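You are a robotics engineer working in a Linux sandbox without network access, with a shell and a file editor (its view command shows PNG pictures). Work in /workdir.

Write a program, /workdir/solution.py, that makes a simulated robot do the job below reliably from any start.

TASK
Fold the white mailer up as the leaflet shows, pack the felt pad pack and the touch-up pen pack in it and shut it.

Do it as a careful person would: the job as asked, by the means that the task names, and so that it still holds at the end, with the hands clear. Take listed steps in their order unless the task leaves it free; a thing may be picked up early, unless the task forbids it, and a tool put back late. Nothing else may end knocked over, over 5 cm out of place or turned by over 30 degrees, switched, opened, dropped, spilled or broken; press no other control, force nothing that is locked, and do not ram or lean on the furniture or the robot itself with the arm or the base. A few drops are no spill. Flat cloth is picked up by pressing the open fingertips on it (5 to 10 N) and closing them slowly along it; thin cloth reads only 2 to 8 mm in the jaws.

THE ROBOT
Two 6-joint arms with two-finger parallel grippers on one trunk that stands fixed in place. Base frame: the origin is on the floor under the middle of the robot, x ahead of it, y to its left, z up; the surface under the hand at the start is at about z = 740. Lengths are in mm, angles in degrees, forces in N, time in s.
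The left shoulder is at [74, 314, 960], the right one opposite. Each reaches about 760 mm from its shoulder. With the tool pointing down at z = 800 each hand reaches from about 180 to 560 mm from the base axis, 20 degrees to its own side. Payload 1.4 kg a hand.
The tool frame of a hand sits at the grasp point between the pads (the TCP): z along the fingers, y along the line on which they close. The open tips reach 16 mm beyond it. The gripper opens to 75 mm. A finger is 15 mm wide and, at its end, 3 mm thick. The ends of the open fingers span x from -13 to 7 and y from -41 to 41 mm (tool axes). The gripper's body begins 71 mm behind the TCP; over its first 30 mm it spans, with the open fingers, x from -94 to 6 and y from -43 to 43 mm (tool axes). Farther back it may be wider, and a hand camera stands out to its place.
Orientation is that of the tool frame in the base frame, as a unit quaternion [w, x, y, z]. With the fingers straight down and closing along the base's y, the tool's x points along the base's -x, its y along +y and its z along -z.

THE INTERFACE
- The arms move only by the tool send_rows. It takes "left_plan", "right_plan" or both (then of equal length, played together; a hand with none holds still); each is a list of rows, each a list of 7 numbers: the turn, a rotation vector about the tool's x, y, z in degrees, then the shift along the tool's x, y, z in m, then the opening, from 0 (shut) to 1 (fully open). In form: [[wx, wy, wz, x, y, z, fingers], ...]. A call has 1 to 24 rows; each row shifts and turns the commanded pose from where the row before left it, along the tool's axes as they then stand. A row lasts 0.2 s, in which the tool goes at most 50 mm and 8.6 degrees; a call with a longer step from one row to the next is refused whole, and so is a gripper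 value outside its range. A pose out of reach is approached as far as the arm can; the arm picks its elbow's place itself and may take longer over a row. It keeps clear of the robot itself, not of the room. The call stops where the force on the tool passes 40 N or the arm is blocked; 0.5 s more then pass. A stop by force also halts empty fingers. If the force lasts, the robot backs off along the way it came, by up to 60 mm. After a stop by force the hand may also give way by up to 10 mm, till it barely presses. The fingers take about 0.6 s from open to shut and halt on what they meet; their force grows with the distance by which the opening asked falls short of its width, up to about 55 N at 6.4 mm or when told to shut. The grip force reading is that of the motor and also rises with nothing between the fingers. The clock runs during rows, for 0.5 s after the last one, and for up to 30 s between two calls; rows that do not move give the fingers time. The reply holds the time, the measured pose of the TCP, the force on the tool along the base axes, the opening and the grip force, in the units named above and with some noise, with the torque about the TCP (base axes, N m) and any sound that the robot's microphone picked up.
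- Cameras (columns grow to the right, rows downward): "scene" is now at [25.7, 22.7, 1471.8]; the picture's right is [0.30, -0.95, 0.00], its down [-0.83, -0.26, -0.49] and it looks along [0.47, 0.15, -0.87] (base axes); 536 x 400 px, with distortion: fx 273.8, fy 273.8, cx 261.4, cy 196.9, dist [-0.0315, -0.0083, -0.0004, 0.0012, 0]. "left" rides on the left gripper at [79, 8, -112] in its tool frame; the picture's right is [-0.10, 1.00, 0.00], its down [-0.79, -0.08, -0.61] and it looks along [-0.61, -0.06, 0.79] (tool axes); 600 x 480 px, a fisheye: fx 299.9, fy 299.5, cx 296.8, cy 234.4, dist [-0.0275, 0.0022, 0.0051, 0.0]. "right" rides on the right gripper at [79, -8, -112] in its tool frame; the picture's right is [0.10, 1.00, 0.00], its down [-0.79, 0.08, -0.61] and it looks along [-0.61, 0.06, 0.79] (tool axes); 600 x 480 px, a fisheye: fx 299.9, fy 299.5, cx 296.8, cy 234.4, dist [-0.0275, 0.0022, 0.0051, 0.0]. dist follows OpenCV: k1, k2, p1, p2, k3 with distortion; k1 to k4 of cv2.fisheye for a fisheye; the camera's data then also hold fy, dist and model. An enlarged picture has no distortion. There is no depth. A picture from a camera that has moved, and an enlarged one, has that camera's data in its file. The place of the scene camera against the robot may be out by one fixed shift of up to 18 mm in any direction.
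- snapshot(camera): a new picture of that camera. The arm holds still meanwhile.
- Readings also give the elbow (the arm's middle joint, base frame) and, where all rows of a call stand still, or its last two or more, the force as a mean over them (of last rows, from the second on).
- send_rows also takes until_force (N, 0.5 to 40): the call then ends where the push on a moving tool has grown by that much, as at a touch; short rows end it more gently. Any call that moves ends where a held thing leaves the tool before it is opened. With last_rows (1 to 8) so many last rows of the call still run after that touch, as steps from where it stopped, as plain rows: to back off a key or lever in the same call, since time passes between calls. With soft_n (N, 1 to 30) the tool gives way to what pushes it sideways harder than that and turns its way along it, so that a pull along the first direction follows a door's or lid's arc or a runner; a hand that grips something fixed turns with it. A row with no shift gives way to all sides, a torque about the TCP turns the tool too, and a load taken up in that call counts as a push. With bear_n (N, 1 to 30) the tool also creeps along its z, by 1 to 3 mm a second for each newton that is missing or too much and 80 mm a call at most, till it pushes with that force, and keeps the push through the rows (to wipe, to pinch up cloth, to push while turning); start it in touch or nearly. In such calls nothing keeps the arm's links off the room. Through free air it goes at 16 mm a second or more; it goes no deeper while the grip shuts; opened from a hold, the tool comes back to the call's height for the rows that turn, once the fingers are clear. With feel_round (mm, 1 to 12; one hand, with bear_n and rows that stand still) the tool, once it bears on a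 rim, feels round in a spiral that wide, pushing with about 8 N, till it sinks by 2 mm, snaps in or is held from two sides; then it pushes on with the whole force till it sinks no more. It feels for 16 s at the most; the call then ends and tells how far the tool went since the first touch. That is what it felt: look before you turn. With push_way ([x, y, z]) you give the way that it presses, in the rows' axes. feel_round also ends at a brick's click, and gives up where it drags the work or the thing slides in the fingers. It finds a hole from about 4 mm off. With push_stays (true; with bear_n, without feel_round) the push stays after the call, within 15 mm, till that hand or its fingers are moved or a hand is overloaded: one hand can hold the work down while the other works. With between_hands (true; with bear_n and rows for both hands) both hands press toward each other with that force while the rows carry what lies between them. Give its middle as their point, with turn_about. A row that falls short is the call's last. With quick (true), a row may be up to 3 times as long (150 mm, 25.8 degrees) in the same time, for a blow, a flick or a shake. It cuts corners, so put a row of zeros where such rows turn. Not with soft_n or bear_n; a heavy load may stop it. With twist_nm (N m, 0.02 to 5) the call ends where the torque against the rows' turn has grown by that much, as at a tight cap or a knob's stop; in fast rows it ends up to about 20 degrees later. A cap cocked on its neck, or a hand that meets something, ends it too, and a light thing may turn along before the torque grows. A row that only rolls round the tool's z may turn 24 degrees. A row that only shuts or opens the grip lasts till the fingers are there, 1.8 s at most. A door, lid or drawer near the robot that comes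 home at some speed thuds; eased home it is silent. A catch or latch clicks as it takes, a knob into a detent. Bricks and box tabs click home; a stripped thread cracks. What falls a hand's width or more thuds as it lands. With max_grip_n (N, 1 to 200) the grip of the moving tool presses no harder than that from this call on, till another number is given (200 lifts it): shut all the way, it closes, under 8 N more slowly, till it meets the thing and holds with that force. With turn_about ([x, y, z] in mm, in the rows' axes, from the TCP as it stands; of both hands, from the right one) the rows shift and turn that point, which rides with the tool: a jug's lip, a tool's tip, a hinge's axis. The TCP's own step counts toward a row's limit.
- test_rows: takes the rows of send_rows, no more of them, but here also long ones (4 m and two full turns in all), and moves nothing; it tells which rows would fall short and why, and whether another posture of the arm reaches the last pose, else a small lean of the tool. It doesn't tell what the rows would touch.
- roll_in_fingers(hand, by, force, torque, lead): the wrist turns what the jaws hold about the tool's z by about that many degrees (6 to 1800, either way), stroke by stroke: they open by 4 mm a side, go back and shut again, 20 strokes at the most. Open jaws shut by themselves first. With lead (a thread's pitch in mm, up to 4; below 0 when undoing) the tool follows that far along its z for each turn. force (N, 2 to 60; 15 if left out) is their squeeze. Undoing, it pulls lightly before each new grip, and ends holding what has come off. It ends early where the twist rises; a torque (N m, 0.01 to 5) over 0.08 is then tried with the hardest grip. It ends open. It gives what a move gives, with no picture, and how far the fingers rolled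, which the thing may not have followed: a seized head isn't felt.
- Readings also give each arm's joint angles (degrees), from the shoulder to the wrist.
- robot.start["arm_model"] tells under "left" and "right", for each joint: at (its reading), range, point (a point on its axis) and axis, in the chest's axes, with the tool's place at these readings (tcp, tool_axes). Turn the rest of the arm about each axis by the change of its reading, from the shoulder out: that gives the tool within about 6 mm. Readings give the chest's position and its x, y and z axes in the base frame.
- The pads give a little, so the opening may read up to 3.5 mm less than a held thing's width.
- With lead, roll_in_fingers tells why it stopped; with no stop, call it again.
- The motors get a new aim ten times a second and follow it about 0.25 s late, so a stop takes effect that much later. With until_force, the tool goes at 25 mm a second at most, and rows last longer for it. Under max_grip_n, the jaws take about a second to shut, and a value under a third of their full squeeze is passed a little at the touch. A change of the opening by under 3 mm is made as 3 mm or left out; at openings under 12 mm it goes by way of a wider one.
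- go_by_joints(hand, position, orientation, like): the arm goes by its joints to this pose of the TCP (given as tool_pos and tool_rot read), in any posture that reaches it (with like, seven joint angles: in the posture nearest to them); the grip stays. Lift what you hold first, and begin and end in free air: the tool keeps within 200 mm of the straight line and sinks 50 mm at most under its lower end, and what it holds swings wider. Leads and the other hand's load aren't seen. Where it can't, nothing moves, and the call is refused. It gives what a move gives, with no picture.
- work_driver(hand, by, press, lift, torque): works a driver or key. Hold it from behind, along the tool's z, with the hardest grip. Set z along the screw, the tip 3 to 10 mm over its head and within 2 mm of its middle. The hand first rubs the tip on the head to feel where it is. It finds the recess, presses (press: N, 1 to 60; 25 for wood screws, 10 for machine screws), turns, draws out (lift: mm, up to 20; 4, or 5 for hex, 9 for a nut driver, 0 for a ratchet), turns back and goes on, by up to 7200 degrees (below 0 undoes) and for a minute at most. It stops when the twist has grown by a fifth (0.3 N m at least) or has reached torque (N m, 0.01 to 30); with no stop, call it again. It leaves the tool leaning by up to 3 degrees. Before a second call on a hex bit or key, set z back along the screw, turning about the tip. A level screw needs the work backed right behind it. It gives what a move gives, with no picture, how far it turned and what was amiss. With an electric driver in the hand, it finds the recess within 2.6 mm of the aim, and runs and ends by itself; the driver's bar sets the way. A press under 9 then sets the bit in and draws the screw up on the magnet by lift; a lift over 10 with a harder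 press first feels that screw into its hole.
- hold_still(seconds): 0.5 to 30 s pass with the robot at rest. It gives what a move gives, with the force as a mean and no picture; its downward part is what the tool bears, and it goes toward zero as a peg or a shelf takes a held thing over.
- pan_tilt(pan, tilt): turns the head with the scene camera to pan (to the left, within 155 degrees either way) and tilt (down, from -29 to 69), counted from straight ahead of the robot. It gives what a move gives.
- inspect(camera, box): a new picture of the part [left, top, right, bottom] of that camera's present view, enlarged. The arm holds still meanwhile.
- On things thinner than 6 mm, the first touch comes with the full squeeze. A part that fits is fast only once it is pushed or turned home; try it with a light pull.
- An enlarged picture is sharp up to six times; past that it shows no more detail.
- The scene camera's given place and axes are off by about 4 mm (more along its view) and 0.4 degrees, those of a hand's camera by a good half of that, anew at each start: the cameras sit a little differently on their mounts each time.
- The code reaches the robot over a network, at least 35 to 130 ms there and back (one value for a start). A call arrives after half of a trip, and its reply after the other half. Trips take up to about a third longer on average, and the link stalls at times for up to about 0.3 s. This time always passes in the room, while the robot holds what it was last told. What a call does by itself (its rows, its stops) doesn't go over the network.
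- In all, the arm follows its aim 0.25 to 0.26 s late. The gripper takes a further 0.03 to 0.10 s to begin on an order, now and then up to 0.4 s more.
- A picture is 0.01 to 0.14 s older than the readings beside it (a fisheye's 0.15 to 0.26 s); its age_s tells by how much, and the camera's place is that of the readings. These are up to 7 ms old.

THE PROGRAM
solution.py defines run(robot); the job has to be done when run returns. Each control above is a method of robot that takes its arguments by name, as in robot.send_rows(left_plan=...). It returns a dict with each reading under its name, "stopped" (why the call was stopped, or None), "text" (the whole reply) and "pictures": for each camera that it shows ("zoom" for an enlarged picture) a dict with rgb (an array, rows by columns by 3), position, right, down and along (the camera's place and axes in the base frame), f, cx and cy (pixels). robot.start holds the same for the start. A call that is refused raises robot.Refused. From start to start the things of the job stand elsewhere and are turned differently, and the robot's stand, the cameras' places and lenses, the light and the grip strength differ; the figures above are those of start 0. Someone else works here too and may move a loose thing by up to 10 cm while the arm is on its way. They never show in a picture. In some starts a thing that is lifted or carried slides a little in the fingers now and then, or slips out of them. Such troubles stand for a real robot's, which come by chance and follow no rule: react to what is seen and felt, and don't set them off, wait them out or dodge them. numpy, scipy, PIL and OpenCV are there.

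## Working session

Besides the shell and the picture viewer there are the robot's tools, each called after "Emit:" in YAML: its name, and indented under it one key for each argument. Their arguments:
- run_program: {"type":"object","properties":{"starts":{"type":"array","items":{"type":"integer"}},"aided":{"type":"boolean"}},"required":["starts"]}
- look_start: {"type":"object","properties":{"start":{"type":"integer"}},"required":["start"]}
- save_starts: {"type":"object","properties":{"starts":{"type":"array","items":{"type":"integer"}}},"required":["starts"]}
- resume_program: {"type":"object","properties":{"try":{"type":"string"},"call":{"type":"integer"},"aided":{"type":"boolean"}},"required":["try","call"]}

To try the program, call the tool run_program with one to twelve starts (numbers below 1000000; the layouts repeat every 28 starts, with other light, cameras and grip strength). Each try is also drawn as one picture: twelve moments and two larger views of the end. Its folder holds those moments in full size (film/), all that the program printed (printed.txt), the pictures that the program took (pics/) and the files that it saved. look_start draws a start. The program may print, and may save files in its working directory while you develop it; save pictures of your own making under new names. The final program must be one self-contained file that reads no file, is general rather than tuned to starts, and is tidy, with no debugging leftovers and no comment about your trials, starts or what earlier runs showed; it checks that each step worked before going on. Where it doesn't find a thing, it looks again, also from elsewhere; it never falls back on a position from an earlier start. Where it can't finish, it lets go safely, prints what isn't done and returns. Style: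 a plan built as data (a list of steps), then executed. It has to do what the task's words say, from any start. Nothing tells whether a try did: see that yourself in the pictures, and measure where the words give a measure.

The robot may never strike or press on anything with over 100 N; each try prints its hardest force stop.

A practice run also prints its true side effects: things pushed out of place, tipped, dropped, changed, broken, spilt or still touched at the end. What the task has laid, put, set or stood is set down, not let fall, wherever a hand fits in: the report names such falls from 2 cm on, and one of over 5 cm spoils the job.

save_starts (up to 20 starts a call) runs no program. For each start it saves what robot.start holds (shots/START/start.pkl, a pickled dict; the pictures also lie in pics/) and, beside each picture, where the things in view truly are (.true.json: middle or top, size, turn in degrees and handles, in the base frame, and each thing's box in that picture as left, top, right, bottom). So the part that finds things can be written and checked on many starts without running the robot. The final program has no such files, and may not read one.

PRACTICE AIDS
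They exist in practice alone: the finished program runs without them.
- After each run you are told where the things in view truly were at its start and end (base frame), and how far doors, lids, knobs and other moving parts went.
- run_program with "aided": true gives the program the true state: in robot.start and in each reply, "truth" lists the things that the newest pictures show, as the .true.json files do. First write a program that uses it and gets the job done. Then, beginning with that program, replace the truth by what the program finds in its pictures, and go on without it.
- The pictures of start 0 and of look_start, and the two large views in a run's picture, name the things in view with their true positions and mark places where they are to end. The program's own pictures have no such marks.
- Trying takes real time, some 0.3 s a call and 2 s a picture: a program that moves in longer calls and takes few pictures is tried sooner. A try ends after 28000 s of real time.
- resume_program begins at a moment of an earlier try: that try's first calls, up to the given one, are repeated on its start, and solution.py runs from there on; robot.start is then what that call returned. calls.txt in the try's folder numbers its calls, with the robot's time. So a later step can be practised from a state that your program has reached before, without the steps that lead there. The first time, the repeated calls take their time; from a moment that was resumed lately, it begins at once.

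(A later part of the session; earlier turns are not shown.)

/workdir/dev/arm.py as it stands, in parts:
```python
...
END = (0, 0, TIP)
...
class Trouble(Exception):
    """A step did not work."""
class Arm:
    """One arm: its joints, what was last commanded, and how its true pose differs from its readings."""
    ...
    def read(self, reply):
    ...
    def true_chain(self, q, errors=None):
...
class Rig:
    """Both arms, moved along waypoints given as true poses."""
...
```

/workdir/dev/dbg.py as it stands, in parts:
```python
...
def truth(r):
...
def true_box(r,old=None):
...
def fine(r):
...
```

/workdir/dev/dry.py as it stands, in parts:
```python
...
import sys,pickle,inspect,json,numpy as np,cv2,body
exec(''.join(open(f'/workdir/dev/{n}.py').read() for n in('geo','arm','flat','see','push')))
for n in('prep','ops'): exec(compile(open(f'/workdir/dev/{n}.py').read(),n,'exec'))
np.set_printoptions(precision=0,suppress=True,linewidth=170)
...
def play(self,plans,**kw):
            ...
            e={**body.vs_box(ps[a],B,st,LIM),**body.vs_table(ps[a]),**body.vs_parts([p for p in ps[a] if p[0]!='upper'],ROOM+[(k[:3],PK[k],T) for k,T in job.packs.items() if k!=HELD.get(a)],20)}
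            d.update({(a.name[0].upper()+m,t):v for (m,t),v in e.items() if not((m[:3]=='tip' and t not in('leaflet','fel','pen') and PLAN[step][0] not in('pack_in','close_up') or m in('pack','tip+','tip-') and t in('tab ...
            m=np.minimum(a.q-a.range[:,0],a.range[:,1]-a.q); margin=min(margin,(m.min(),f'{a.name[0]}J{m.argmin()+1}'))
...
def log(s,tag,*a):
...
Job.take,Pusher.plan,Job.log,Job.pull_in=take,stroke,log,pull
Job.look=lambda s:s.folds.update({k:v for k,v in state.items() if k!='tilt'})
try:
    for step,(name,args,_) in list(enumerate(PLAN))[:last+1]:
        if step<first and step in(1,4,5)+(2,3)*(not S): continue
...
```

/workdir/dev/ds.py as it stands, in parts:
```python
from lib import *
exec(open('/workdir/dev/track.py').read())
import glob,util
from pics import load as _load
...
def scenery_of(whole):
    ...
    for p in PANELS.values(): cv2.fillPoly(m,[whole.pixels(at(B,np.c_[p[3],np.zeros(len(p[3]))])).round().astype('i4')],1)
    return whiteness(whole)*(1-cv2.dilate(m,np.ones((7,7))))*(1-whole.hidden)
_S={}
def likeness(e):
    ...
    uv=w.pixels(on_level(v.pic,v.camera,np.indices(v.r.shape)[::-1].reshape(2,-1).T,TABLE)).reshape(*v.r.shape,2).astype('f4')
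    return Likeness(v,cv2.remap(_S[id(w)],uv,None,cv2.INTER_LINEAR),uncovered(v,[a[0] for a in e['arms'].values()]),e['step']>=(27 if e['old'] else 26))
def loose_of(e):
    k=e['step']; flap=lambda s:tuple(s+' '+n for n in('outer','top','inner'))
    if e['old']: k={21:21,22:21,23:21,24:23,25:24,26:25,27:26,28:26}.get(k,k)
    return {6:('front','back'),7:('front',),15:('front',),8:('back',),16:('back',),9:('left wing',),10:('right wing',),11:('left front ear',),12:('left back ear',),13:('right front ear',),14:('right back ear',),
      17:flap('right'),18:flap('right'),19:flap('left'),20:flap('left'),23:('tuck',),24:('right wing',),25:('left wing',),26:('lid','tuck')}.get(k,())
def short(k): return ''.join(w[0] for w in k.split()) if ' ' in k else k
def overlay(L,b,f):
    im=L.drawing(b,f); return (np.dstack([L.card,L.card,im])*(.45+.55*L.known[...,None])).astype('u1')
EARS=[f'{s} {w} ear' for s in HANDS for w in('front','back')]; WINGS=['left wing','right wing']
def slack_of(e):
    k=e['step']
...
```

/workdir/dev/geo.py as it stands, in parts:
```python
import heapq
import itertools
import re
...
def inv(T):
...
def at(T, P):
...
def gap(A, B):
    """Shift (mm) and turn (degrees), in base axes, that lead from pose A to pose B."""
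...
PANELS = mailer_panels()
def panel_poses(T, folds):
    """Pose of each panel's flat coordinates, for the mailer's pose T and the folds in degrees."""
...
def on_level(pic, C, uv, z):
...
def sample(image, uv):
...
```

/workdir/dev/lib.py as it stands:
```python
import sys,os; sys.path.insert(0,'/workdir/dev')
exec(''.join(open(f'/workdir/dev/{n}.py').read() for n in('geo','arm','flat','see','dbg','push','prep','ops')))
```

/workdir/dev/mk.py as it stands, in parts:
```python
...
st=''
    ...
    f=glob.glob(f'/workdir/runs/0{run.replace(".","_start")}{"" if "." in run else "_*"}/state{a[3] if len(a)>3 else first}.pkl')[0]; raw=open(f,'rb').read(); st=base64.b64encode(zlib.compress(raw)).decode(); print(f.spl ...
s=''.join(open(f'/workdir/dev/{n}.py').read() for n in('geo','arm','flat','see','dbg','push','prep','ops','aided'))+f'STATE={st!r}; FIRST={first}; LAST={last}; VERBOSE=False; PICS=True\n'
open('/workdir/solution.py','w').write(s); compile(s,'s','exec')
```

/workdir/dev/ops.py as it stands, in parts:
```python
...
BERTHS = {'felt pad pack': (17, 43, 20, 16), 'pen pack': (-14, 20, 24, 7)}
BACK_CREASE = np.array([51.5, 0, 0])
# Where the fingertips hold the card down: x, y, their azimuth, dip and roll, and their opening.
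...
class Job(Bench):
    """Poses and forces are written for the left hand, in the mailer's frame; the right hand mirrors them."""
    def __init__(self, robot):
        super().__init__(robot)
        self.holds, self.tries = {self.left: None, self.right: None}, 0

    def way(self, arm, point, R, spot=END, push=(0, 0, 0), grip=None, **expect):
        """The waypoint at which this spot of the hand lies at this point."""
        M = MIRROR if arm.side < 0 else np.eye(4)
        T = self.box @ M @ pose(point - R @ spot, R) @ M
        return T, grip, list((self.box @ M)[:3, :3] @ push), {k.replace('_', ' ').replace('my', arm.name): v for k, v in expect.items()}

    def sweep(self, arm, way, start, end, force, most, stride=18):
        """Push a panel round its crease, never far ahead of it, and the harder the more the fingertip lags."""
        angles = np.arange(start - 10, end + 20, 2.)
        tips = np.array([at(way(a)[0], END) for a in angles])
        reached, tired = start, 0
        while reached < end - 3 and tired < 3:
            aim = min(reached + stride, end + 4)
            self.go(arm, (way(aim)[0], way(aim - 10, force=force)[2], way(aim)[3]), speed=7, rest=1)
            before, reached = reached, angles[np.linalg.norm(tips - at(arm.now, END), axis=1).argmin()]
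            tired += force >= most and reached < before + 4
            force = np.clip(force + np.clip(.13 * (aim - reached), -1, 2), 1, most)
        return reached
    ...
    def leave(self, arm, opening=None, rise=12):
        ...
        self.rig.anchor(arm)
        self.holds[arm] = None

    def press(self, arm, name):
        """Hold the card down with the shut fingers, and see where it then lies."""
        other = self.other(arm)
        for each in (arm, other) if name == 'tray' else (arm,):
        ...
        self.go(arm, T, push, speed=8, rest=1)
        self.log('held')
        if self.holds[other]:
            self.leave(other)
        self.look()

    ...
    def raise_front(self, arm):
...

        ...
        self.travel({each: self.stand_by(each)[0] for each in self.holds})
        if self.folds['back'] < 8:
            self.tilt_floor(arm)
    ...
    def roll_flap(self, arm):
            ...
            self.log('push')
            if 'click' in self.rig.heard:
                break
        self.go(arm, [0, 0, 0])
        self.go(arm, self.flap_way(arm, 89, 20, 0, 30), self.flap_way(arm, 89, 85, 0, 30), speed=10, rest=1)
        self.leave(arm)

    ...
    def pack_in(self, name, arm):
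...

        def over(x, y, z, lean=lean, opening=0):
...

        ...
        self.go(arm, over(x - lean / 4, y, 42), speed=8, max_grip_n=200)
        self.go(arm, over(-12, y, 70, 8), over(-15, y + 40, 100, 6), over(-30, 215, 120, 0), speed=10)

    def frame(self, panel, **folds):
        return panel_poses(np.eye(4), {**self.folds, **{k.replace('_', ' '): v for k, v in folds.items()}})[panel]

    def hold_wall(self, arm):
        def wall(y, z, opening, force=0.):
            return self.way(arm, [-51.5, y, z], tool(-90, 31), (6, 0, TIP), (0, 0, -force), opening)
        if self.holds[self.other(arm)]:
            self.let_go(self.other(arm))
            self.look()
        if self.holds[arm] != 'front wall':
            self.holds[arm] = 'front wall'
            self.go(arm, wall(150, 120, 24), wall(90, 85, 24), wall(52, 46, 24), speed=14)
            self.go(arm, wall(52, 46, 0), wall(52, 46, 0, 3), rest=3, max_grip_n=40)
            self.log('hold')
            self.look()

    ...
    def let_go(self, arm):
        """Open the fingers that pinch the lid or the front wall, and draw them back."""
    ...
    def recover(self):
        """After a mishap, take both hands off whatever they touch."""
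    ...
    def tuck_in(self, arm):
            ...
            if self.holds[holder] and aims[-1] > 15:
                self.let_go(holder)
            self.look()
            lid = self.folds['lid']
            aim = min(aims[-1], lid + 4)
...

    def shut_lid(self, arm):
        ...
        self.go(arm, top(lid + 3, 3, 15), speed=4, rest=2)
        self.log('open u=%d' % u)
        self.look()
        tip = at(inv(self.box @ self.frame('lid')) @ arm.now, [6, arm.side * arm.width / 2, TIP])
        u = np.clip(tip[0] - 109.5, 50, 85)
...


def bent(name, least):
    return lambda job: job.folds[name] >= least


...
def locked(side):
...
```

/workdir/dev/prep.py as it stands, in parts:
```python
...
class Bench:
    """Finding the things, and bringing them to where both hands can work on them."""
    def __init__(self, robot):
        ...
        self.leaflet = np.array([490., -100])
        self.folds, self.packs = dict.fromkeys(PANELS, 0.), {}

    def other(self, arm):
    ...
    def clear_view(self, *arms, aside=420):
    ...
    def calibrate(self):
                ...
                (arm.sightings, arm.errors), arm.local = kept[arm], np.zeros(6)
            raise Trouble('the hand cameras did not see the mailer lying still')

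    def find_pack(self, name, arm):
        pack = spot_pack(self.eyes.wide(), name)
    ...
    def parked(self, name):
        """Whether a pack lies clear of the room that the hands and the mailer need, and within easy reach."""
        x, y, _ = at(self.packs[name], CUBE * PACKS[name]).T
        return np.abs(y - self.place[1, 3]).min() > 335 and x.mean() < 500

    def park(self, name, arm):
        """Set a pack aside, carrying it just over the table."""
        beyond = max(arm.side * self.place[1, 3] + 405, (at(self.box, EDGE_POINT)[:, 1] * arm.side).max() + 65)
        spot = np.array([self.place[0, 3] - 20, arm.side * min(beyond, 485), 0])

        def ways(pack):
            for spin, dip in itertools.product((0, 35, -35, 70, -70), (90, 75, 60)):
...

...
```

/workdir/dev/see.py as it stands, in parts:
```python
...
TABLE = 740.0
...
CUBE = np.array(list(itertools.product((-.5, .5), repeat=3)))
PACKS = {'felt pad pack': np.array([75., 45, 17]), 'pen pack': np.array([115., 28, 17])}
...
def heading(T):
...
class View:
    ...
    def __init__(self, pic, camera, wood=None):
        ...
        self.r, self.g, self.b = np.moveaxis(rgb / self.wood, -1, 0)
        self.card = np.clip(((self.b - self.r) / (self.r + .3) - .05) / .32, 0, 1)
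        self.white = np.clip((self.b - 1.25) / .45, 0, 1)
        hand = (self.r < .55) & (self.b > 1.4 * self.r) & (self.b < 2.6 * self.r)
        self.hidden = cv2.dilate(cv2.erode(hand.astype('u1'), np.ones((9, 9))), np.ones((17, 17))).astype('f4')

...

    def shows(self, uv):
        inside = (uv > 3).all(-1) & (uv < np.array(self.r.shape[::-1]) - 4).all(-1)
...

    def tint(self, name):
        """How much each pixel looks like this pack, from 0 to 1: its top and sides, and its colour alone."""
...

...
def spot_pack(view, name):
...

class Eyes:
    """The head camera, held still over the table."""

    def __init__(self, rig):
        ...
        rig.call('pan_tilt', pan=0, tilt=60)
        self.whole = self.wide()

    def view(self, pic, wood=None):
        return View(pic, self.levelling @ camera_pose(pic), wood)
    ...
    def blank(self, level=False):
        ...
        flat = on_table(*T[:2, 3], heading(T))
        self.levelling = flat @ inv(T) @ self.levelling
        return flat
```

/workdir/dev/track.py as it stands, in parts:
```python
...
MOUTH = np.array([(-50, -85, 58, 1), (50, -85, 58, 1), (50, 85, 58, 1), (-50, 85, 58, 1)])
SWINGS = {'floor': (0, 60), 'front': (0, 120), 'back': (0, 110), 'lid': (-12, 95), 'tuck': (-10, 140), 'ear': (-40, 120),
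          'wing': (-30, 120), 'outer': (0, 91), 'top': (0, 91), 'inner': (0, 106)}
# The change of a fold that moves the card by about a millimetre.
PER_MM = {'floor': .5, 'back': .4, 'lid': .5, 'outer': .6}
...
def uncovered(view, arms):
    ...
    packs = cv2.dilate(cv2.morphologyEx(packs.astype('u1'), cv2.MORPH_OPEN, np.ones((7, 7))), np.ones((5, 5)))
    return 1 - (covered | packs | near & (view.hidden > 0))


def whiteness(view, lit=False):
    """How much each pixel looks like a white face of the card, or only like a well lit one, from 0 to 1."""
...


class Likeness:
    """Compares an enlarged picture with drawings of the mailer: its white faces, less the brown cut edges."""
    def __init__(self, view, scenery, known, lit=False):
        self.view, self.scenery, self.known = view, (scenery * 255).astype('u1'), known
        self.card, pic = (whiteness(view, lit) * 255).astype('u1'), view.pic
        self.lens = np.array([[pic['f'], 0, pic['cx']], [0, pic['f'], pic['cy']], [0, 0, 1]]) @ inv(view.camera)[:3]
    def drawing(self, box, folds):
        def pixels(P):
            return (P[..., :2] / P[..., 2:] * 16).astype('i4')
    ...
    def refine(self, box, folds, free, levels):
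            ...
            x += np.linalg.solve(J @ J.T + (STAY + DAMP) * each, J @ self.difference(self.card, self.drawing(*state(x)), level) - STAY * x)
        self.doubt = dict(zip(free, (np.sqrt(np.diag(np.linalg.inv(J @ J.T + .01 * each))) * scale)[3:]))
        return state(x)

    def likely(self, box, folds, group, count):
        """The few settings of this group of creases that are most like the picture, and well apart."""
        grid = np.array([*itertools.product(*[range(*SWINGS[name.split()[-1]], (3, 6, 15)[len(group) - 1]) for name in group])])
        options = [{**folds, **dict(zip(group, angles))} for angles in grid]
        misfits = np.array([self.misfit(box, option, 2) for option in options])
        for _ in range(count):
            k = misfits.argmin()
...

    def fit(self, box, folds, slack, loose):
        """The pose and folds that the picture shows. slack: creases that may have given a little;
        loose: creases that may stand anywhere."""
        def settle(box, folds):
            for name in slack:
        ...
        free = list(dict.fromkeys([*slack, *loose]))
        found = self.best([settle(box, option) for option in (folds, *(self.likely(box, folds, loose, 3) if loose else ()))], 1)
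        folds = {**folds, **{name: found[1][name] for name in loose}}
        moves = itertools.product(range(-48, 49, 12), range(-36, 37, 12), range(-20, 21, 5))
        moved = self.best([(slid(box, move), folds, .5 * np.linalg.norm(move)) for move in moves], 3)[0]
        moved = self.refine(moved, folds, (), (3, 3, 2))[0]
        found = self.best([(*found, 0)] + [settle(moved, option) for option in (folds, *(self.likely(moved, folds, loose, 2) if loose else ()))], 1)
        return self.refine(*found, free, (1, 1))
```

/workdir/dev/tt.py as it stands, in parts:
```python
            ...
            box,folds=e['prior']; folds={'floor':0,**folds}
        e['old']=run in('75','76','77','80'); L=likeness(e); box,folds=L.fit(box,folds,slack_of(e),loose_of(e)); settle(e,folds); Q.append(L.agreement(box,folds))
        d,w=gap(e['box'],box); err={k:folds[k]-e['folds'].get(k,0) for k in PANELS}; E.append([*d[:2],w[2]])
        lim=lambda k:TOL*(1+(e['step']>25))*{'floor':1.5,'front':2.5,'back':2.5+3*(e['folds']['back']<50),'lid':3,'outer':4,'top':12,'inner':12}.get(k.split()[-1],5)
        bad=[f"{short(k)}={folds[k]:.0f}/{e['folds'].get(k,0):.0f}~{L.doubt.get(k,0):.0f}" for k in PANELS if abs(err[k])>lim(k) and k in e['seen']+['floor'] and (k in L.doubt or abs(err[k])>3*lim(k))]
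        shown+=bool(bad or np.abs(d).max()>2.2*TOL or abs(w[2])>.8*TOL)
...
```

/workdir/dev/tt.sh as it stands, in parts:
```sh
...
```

```bash
cd /workdir/dev; python - <<'E'
s=open('see.py').read()
s=s.replace("        self.card = np.clip(((self.b - self.r) / (self.r + .3) - .05) / .32, 0, 1)\n","")
a=s.index("        hand = (self.r < .55)"); b=s.index("    def pixels")
s=s[:a]+"\n"+s[b:]
a=s.index("    def shows"); b=s.index("    def tint")
s=s[:a]+'''    def faces(self, lit=False):
        """How much each pixel looks like a white face of the card, or only like a well lit one, from 0 to 1."""
        blue = self.b - self.r
        around, red = (cv2.morphologyEx(image, cv2.MORPH_CLOSE, np.ones((7, 7))) for image in (blue, self.r))
        signs = [(around / np.maximum(red * red, .2) - .08) / .2, blue / np.maximum(around, .05) * 1.25 - .1, (red - .35) / .3]
        return np.prod(np.clip(signs[:2 + lit], 0, 1), 0)

'''+s[b:]
a=s.index("class Eyes:")
eyes=s[a:]; s=s[:a].rstrip('\n')+'\n'
open('see.py','w').write(s)
eyes=eyes.replace("        self.whole = self.wide()\n\n    def view","        self.whole, self.scenery = self.wide(), None\n\n    def view")
eyes=eyes.replace("""        self.levelling = flat @ inv(T) @ self.levelling
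        return flat
""",'''        self.levelling = flat @ inv(T) @ self.levelling
        covered = np.zeros(self.whole.r.shape, 'u1')
        for outline in FACES:
            cv2.fillPoly(covered, [self.whole.pixels(at(T, outline[1, :, :3])).round().astype('i4')], 1)
        self.scenery = self.whole.faces() * (1 - cv2.dilate(covered, np.ones((7, 7))))
        return flat

    def mailer(self, box, folds, slack, loose):
        """The pose and folds of the mailer, which were these. It is sought farther off if they fit badly."""
        states = [folds] + [{**folds, name: a} for name, span in loose.items() for a in np.linspace(span[0], span[-1], 4)]
        points = np.concatenate([at(T, outline[1, :, :3]) for state in states for T, outline in zip(panel_poses(box, state).values(), FACES)])
        best = (-1, None)
        for reach in (1, 3):
            view = self.zoom(points, 13 * reach)
            ground = on_level(view.pic, view.camera, np.indices(view.r.shape)[::-1].reshape(2, -1).T, TABLE)
            behind = sample(self.scenery, self.whole.pixels(ground)).reshape(view.r.shape)
            known = uncovered(view, [arm.true_chain(arm.q) for arm in self.rig.arms.values()])
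            likeness = Likeness(view, behind, known, lit='lid' in loose)
            found = likeness.fit(box, folds, slack, loose, reach)
            best = max(best, (likeness.agreement(*found), found), key=lambda option: option[0])
            self.agreement = best[0]
            if best[0] > .75:
                break
        if best[0] < .5:
            raise Trouble('the mailer is not to be seen')
        return best[1]
''')
s=open('track.py').read()
a=s.index("def whiteness"); b=s.index("class Likeness"); s=s[:a]+s[b:]
s=s.replace("whiteness(view, lit)","view.faces(lit)")
a=s.index("SWINGS = "); b=s.index("# The change of a fold"); s=s[:a]+s[b:]
s=s.replace("""    return 1 - (covered | packs | near & (view.hidden > 0))""","""    dark = cv2.dilate(cv2.erode((view.r < .62).astype('u1'), np.ones((9, 9))), np.ones((17, 17)))
    return 1 - (covered | packs | near & dark)""")
a=s.index("        self.doubt ="); b=s.index("        return state(x)"); s=s[:a]+s[b:]
s=s.replace('''    def likely(self, box, folds, group, count):
        """The few settings of this group of creases that are most like the picture, and well apart."""
        grid = np.array([*itertools.product(*[range(*SWINGS[name.split()[-1]], (3, 6, 15)[len(group) - 1]) for name in group])])
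        options = [{**folds, **dict(zip(group, angles))} for angles in grid]
''','''    def likely(self, box, folds, loose, count):
        """The few settings of the loose creases that are most like the picture, and well apart."""
        grid = np.array([*itertools.product(*loose.values())])
        options = [{**folds, **dict(zip(loose, angles))} for angles in grid]
''').replace("for _ in range(count):","for _ in range(count if loose else 0):").replace("*(self.likely(box, folds, loose, 3) if loose else ())","*self.likely(box, folds, loose, 3)").replace("*(self.likely(moved, folds, loose, 2) if loose else ())","*self.likely(moved, folds, loose, 2)")
s=s.replace("def fit(self, box, folds, slack, loose):","def fit(self, box, folds, slack, loose, reach):").replace("loose: creases that may stand anywhere.","loose: the angles at which others may stand; reach: how far to search.")
s=s.replace("itertools.product(range(-48, 49, 12), range(-36, 37, 12), range(-20, 21, 5))","itertools.product(*[range(-36 * reach, 36 * reach + 1, 12)] * 2, range(-15 * reach, 15 * reach + 1, 5))")
s=s.replace(".5 * np.linalg.norm(move))",".5 * np.linalg.norm(move) / reach)")
s+='\n\n'+eyes
open('track.py','w').write(s)

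s=open('prep.py').read()
s=s.replace("        self.folds, self.packs = dict.fromkeys(PANELS, 0.), {}\n","        self.packs, self.calibrations = {}, 0\n")
s=s.replace("""            raise Trouble('the hand cameras did not see the mailer lying still')
""","""            raise Trouble('the hand cameras did not see the mailer lying still')
        self.calibrations += 1
""")
s=s.replace("""        x, y, _ = at(self.packs[name], CUBE * PACKS[name]).T
""","""        if name not in self.packs:
            return False
        x, y, _ = at(self.packs[name], CUBE * PACKS[name]).T
""")
s=s.replace('''        """Set a pack aside, carrying it just over the table."""
''','''        """Set a pack aside, carrying it just over the table."""
        self.find_pack(name, arm)
        if self.parked(name):
            return
''')
open('prep.py','w').write(s)

s=open('ops.py').read()
s=s.replace("""        self.holds, self.tries = {self.left: None, self.right: None}, 0
""",'''        self.holds, self.tries = {self.left: None, self.right: None}, 0
        self.folds, self.loose, self.locked, self.packed = dict.fromkeys(PANELS, 0.), {}, set(), set()

    def slack(self):
        """The creases that may give a little while others are worked on."""
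        folds = self.folds
        walls = [wall for wall in ('front', 'back') if folds[wall] > 20 and len(self.locked) < 2]
        sides = [f'{side} {wall} ear' for side in HANDS for wall in walls] + ['left wing', 'right wing'] * bool(folds['back'] > 60)
        return walls + [name for name in sides if folds[name] < 60] + ['lid', 'tuck'] * bool(folds['tuck'] > 30 or 'lid' in self.holds.values())

    def look(self, **loose):
        """See where the mailer lies and how far its creases are folded."""
        self.box, self.folds = self.eyes.mailer(self.box, self.folds, self.slack(), loose or self.loose)
        self.locked = {side for side in self.locked if self.folds[side + ' outer'] > 82}
        for side in self.locked:
            self.folds.update({f'{side} {name}': angle for name, angle in LOCKED.items()})
        if len(self.locked) == 2:
            self.folds.update(front=89.5, back=89.5)
''')
s=s.replace("BACK_CREASE = ","LOCKED = {'outer': 90, 'top': 81, 'inner': 98, 'front ear': 90, 'back ear': 90}\nBACK_CREASE = ",1)
s=s.replace("""        self.log('held')
""","""        self.log('held')
        if name != 'back wall':
            self.folds['floor'] = 0
""")
s=s.replace("if self.folds['back'] < 8:","if self.folds['back'] + self.folds['floor'] < 8:")
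s=s.replace("""            if 'click' in self.rig.heard:
                break
""","""            if 'click' in self.rig.heard:
                self.locked.add(arm.name)
                break
""")
s=s.replace("""over(-30, 215, 120, 0), speed=10)
""",'''over(-30, 215, 120, 0), speed=10)
        self.look()
        self.see_packs()

    def see_packs(self):
        """Note which packs lie in the tray, clear of where the wings and the tuck will come down."""
        view = self.eyes.zoom(at(self.box, CUBE * [150, 230, 120]))
        for name, size in PACKS.items():
            pack = spot_pack(view, name)
            self.packed.discard(name)
            if pack is not None:
                x, y, _ = at(inv(self.box) @ pack, CUBE * size).T
                self.log('%s at %s %.0f' % (name[:3], gap(self.box, pack)[0], heading(pack) - heading(self.box)))
                if -42 < x.min() and x.max() < 60 and np.abs(y).max() < 76:
                    self.packed.add(name)
''')
s=s.replace("""                self.let_go(holder)
            self.look()
""","""                self.let_go(holder)
            self.look(lid=range(int(lid) - 12, int(aims[-1]) + 14, 3), tuck=range(95, 141, 9))
""")
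s=s.replace("""        self.log('open u=%d' % u)
        self.look()
""","""        self.log('open u=%d' % u)
        self.look(lid=range(55, 93, 3), tuck=range(70, 121, 10))
""")
a=s.index("def bent(name")
s=s[:a].rstrip('\n')+'\n'
open('ops.py','w').write(s)
open('main.py','w').write('''

# ---------------------------------------------------------------- the plan
# loose: the angles at which the creases that a step works on may stand after it. done: the check of its result.
Step = collections.namedtuple('Step', 'title action arguments done loose', defaults=[{}])
TRIES = 5


def fold(title, action, arguments, crease, least, span):
    return Step(title, action, arguments, lambda job: job.folds[crease] >= least, {crease: range(*span, 3)})


def park(name, hand):
    return Step(f'lay the {name} aside', Job.park, (name, hand), lambda job: job.parked(name))


def pack(name, hand):
    return Step(f'pack the {name}', Job.pack_in, (name, hand), lambda job: name in job.packed)


def spread(side):
    return Step(f'bend the {side} wing back', Job.spread_wing, (side,), lambda job: job.folds[side + ' wing'] < 6,
                {side + ' wing': range(-30, 40, 3)})


def side_wall(side):
    outer, top, inner = (f'{side} {name}' for name in ('outer', 'top', 'inner'))
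    return [Step(f'lift the {side} flap', Job.lift_flap, (side,), lambda job: job.flap_height(side) > 14,
                 {top: range(0, 50, 6), inner: range(0, 40, 8), outer: range(0, 20, 6)}),
            Step(f'roll the {side} flap over', Job.roll_flap, (side,), lambda job: side in job.locked,
                 {outer: range(0, 91, 9), top: range(0, 91, 16), inner: range(0, 101, 20)})]


PLAN = [
    Step('find the mailer', Job.survey, (), lambda job: job.place is not None),
    Step('calibrate the arms', Job.calibrate, (), lambda job: job.calibrations > 0),
    park('felt pad pack', 'right'),
    park('pen pack', 'left'),
    Step('slide the mailer between the hands', Job.slide_blank, (), Job.in_place),
    Step('calibrate the arms there', Job.calibrate, (), lambda job: job.calibrations > 1),
    Step('raise the front wall', Job.raise_front, ('right',), lambda job: job.folds['front'] >= 30,
         {'front': range(0, 120, 5), 'back': range(0, 50, 10), 'floor': range(0, 45, 10)}),
    fold('fold the front wall up', Job.push_front, ('right', 'rear of floor', 152), 'front', 78, (20, 120)),
    fold('fold the back wall up', Job.push_back, ('flap', 158), 'back', 78, (10, 110)),
    *map(spread, HANDS),
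    *[fold(f'fold the {side} {wall} ear in', Job.fold_ear, (side, wall), f'{side} {wall} ear', 86, (-30, 120))
      for side in HANDS for wall in ('front', 'back')],
    fold('square the front wall', Job.push_front, ('right', 'tray', 96), 'front', 83, (55, 110)),
    fold('square the back wall', Job.push_back, ('flap', 100), 'back', 84, (55, 110)),
    *side_wall('right'),
    *side_wall('left'),
    pack('felt pad pack', 'right'),
    pack('pen pack', 'left'),
    fold('fold the tuck in', Job.fold_tuck, ('right',), 'tuck', 68, (-10, 120)),
    fold('fold the right wing in', Job.fold_wing, ('right',), 'right wing', 83, (-20, 120)),
    fold('fold the left wing in', Job.fold_wing, ('left',), 'left wing', 83, (-20, 120)),
    Step('shut the lid', Job.shut_lid, ('left',), Job.is_shut, {'lid': range(-4, 95, 4), 'tuck': range(45, 111, 8)}),
]


def carry_out(job, step):
    """Do a step, and again if need be, till its result is seen. Tells whether it was."""
    job.loose = step.loose
    for job.tries in range(TRIES):
        if step.done(job):
            return True
        job.log('== %s try %d' % (step.title, job.tries))
        try:
            step.action(job, *[job.rig.arms.get(word, word) for word in step.arguments])
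            if step.loose:
                job.look()
        except (Trouble, job.rig.robot.Refused) as trouble:
            print(f'{step.title}: {trouble}')
            job.log('trouble %s' % trouble)
            with contextlib.suppress(Trouble, job.rig.robot.Refused):
                job.recover()
    return step.done(job)


def run(robot):
    job = Job(robot)
    for k, step in enumerate(PLAN):
        if not carry_out(job, step):
            print('Not done:', '; '.join(later.title for later in PLAN[k:]))
            break
    else:
        print('The mailer is folded, packed and shut.')
    with contextlib.suppress(Trouble, robot.Refused):
        job.recover()
        job.clear_view()
''')
s=open('ops.py').read()
s=s.replace("""            self.holds[arm] = None

    def wedge""","""            self.holds[arm] = None
        if self.calibrations > 1:
            self.look()

    def wedge""")
s=s.replace("""    def hold_wall(self""",'''    def flap_height(self, side):
        return at(self.frame(side + ' inner'), [0, 213 if side == 'left' else -213, 0])[2]

    def is_shut(self):
        """Whether the lid lies level, with the tuck inside the front wall."""
        return self.folds['lid'] >= 86 and at(self.frame('tuck'), [240, 0, 0])[0] > -54

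    def hold_wall(self''')
open('ops.py','w').write(s)
s=open('geo.py').read().replace("import heapq\n","import collections\nimport contextlib\nimport heapq\n"); open('geo.py','w').write(s)
for f in ('mk.py','lib.py','dry.py'):
    s=open(f).read().replace("'flat','see',","'flat','see','track',").replace("'prep','ops','aided'","'prep','ops','main','aided'").replace("'push','prep','ops')))","'push','prep','ops','main')))").replace("for n in('prep','ops'): exec","for n in('prep','ops','main'): exec")
    if f=='dry.py':
        s=s.replace("PLAN[step][0] not in('pack_in','close_up')","PLAN[step][1].__name__!='pack_in'").replace("for step,(name,args,_) in list(enumerate(PLAN))[:last+1]:","for step,(_,name,args,*_) in list(enumerate(PLAN))[:last+1]:\n        name=name.__name__")
        s=s.replace("Job.look=lambda s:","Job.see_packs=lambda s:0\nJob.look=lambda s,**k:")
    open(f,'w').write(s)
E
cat > aided.py <<'E'


# ================================================================ practice only: the truth is logged, never used
DATA,LOG,SEEN=[],[],{}
def _record(job,tag):
    r=job.rig.reply; th=truth(r); job.true_folds.update({k:t['now'] for k,t in th.items() if 'now' in t}); job.true=true_box(r,job.true)
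    DATA.append(dict(call=job.rig.calls,step=job.step,tag=tag,folds=dict(job.true_folds),seen=[k for k in th if k in PANELS],box=job.gauge@job.true,prior=(job.box,dict(job.folds)),levelling=job.eyes.levelling,wood=job.eyes.whole.wood,
        arms={n:(a.true_chain(a.q),a.width) for n,a in job.rig.arms.items()},packs={k:(t['centre'],t['yaw'],t.get('tilt')) for k,t in th.items() if k[-4:]=='pack'},gauge=job.gauge,slack=job.slack(),loose=job.asked))
    pickle.dump(DATA,open('data.pkl','wb'))
_zoom=Eyes.zoom
def _zoomed(self,*a,**k):
    v=_zoom(self,*a,**k)
    if AIDED and JOB.step>5: _record(JOB,JOB.tag)
    return v
Eyes.zoom=_zoomed
def _log(self,tag,pic=False):
    if tag[:2]=='==':
        LOG.append(f'{tag} ({self.step}) call {self.rig.calls}')
        if self.tries: print('again',self.step)
        return
    if (pic and PICS or tag[:7]=='trouble') and self.step>5:
        self.tag=tag; self.eyes.zoom(np.concatenate([at(T,o[1,:,:3]) for T,o in zip(panel_poses(self.box,{**self.folds,**self.true_folds}).values(),FACES)]))
    o=' '.join(f"{a.name[0]}{at(inv(self.box)@a.now,END).round().astype(int)}w{a.width:.0f}" for a in self.rig.moved if at(a.now,END)[2]<920 and self.box is not None)
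    LOG.append(f"  {self.rig.calls} {tag}: {news(self)} | {o}"); open('log.txt','w').write('\n'.join(LOG))
def news(self):
    now=fine(self.rig.reply).split(); seen=SEEN.copy(); SEEN.update({re.match('[a-z]+=|.',w).group():w for w in now})
    return ' '.join(w for w in now if w not in seen.values())
_play=Rig.play
def _played(self,plans,**k):
    self.moved=list(plans); return _play(self,plans,**k)
Rig.play=_played
def short(k): return ''.join(w[0] for w in k.split()) if ' ' in k else k
def brief(f): return ' '.join(f"{short(k)}={v:.0f}" for k,v in f.items() if abs(v)>1.5)
_look=Job.look
def _looked(self,**loose):
    self.tag,self.asked='look',loose or self.loose; free=[*self.slack(),*self.asked]; _look(self,**loose); o=''
    if AIDED:
        d,w=gap(self.gauge@self.true,self.box); bad=[k for k in free if k in DATA[-1]['seen'] and abs(self.folds[k]-self.true_folds[k])>{'front':3,'back':4,'lid':8,'outer':5,'top':99,'inner':99,'tuck':25}.get(k.split()[-1],9)]
        if bad or np.abs(d).max()>3.5 or abs(w[2])>1.2: o=f" OFF {np.r_[d[:2],w[2]]} "+' '.join(f'{short(k)}={self.true_folds[k]:.0f}' for k in bad)
    LOG.append(f'  {self.rig.calls} look {self.box[:2,3]} {heading(self.box):.1f} q{self.eyes.agreement:.2f} {brief({k:self.folds[k] for k in free})}{o}')
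Job.log,Job.look,Job.tag,Job.asked=_log,_looked,'',{}
_find=Bench.find_blank
def _found(self,level=False):
    _find(self,level)
    if AIDED: self.true=true_box(self.rig.reply); self.gauge=self.box@inv(self.true)
    LOG.append(f'  blank {self.box[:2,3]} {heading(self.box):.1f}')
Bench.find_blank=_found
_pack=Bench.find_pack
def _packed(self,n,a):
    T=_pack(self,n,a); LOG.append(f'  {n} {T[:2,3]} {heading(T):.0f}'); return T
Bench.find_pack=_packed
_sight=Bench.sight
def _sighted(self,a,**k):
    self.rig.settle(); N=a.now; ok=_sight(self,a,**k); LOG.append(f'  sight {a.name} {ok} {gap(N,a.now)[0]} {gap(N,a.now)[1]}'); return ok
Bench.sight=_sighted
_call=Rig.call
def _counted(self,c,**k):
    self.calls+=1; r=_call(self,c,**k)
    extra={k for k in set(r)-KNOWN if not any(w in k for w in('stops so far','stopped in','joints allow','mean force','times; it','taken'))}
    if extra or r.get('stopped'): LOG.append(f"    {self.calls} {({k:str(r[k])[:80] for k in extra})} {r.get('stopped')}")
    return r
KNOWN={h+k for h in HANDS for k in('_tool_pos','_tool_rot','_force','_moment','_gripper_width','_grasp_force','_joint angles','_elbow')}|{'time','text','stopped','pictures','truth','chest position','chest axes','head pan, tilt'}
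Rig.call=_counted; Rig.calls=0; Rig.moved=[]
def dump(job):
    e=job.eyes
    return {'arms':{n:a.__dict__ for n,a in job.rig.arms.items()},'job':{k:v for k,v in job.__dict__.items() if k not in('rig','left','right','eyes','holds')},
            'holds':{a.name:v for a,v in job.holds.items()},'eyes':e and ({k:v for k,v in e.whole.pic.items() if k!='rgb'},e.levelling,e.whole.wood,(e.scenery*15).round().astype('u1')),'calls':job.rig.calls}
def restore(robot,st):
    job=Job.__new__(Job); rig=job.rig=Rig.__new__(Rig); rig.robot=robot; rig.reply=robot.start; rig.arms={}; rig.heard=set(); rig.moved=[]
    for n,d in st['arms'].items(): rig.arms[n]=Arm.__new__(Arm); rig.arms[n].__dict__.update(d)
    job.left=rig.left=rig.arms['left']; job.right=rig.right=rig.arms['right']; job.__dict__.update(st['job']); rig.calls=st['calls']
    job.holds={a:st.get('holds',{}).get(n) for n,a in rig.arms.items()}
    e=job.eyes=Eyes.__new__(Eyes); pic,e.levelling,wood,sc=st['eyes']; e.scenery=sc/np.float32(15); e.rig=rig; e.whole=e.view({**pic,'rgb':np.full((400,536,3),200,'u1')},wood)
    return job
def run(robot):
    global JOB,AIDED
    AIDED='truth' in robot.start
    if STATE: job=restore(robot,pickle.loads(zlib.decompress(base64.b64decode(STATE))))
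    else: job=Job(robot); job.true_folds={}
    JOB=job
    try:
        for k,step in list(enumerate(PLAN))[FIRST:LAST]:
            pickle.dump(dump(job),open(f'state{k}.pkl','wb')); job.step=k
            if not carry_out(job,step): print('NOT DONE',k,step.title); break
            if k==0: LOG.append(f'  edge {job.edge} leaflet {job.leaflet} place {job.place[:2,3]}')
        else: pickle.dump(dump(job),open(f'state{k+1}.pkl','wb'))
    finally: open('log.txt','w').write('\n'.join(LOG))
    print('end call',job.rig.calls,'looks off:',sum('OFF' in l for l in LOG),brief(job.true_folds or job.folds))
E
python - <<'E'
s=open('ds.py').read()
s=s.replace("exec(open('/workdir/dev/track.py').read())\n","").replace("whiteness(whole)*(1-cv2.dilate(m,np.ones((7,7))))*(1-whole.hidden)","whole.faces()*(1-cv2.dilate(m,np.ones((7,7))))")
a=s.index("def loose_of"); b=s.index("def short")
s=s[:a]+'''def loose_of(e):
    if 'loose' in e: return e['loose']
    k=e['step']
    if e['old']: k={21:21,22:21,23:21,24:23,25:24,26:25,27:26,28:26}.get(k,k)
    if k==26 and e['folds']['tuck']>95: return dict(lid=range(int(e['prior'][1]['lid'])-12,int(e['prior'][1]['lid'])+40,3),tuck=range(95,141,9))
    return PLAN[k].loose
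'''+s[b:]
a=s.index("def slack_of"); b=s.index("def settle")
s=s[:a]+'''def slack_of(e,f):
    if 'slack' in e: return e['slack']
    j=Job.__new__(Job); j.folds=f; j.locked={s for s in HANDS if f[s+' outer']>82}; j.holds={0:'lid' if e['step']==23+e['old'] else 0}; return j.slack()
'''+s[b:]
s=s.replace("e['step']>=(27 if e['old'] else 26))","'lid' in loose_of(e))")
open('ds.py','w').write(s)
s=open('tt.py').read()
s=s.replace("box,folds=L.fit(box,folds,slack_of(e),loose_of(e))","free=[*slack_of(e,folds),*loose_of(e)]; box,folds=L.fit(box,folds,slack_of(e,folds),loose_of(e),int(opt('r',1)))").replace("~{L.doubt.get(k,0):.0f}","").replace("k in L.doubt","k in free")
s=s.replace("{'floor':1.5,","{'tuck':5+10*(e['step']>25),'floor':1.5,")
open('tt.py','w').write(s)
E
bash tt.sh "82 81.1 77 81.4" "81.3 80 78" n:5
```

```text
82 528 23 [ 3.1  0.  -0.1]  m1169/1877 q0.84
82 541 24 [ 2.3 -0.5 -0.1]  m739/1741 q0.89
82 572 26 [-0.8 -1.4 -0.2] lid=64/53 m456/656 q0.90
82 574 26 [-1.  -1.3  0. ] lid=86/76 m336/368 q0.92
82 576 26 [ 0.1 -1.1  0.1] lid=85/77 m395/398 q0.88
82 5 of 14 mean [ 0.4 -0.7 -0.1] sd [1.1 0.4 0.1] q [82.1 89.3] 3.6s
81.1 648 23 [-1.6 -1.   0. ] lw=-7/1 m560/608 q0.90
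81.1 663 23 [ 1.6 -0.7  0.3] lid=-1/2 m591/1765 q0.92
81.1 695 25 [-0.8  0.3  0.2] lid=-5/-1 m393/531 q0.92
81.1 706 26 [-1.1 -0.2  0.3] lid=56/50 m619/512 q0.87
81.1 708 26 [-1.  -1.1  0.4] lid=82/74 m222/307 q0.89
81.1 7 of 39 mean [-1.  -0.6  0.2] sd [1.7 0.6 0.2] q [75.9 90.9] 5.0s
77 540 27 [-0.  -0.1 -0.1] lw=-23/96 m734/792 q0.87
77 541 27 [ 0.3  0.  -0. ] lw=-47/96 m668/822 q0.88
77 548 28 [ 0.1 -0.5 -0.1] lw=-74/96 m629/567 q0.88
77 551 28 [ 1.7 -0.5 -2. ] lw=-77/96 m1007/539 q0.80
77 553 28 [-1.1 -0.3 -0.1] lid=60/45 lw=-100/96 m614/641 q0.88
77 7 of 14 mean [-0.1 -0.6 -0.3] sd [0.7 0.4 0.5] q [80.  89.4] 3.5s
81.4 0 of 12 mean [-0.3  0.1  0.1] sd [0.3 0.3 0.1] q [93.  96.1] 6.1s
81.3 533 17 [-1.   0.   0.2] rt=6/18 ri=14/1 m124/207 q0.97
81.3 698 26 [-0.2 -0.1 -0.1] lid=46/36 tuck=100/136 m1150/831 q0.79
81.3 720 26 [-1.3 -1.2  0.5] lid=84/78 m276/293 q0.87
81.3 749 26 [-0.6 -0.2  0.1] lid=61/53 m984/843 q0.81
81.3 4 of 41 mean [-0.7 -0.1  0. ] sd [0.4 0.4 0.2] q [76.2 94.6] 5.0s
80 491 24 [ 2.9 -0.3 -0.1]  m884/1692 q0.88
80 525 27 [0.7 0.7 0.5] lw=-23/97 m731/677 q0.85
80 526 27 [0.6 0.9 0.3] lw=-48/97 m683/671 q0.86
80 533 28 [ 0.5  0.1 -0.2] lw=-69/97 m565/464 q0.89
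80 536 28 [0.4 0.5 0. ] lw=-86/97 m650/500 q0.87
80 8 of 32 mean [ 0.  -0.3 -0.1] sd [0.8 0.5 0.2] q [80.9 92.4] 4.9s
78 0 of 5 mean [-0.3 -0.2 -0. ] sd [0.1 0.3 0. ] q [92.4 96.2] 5.8s
```

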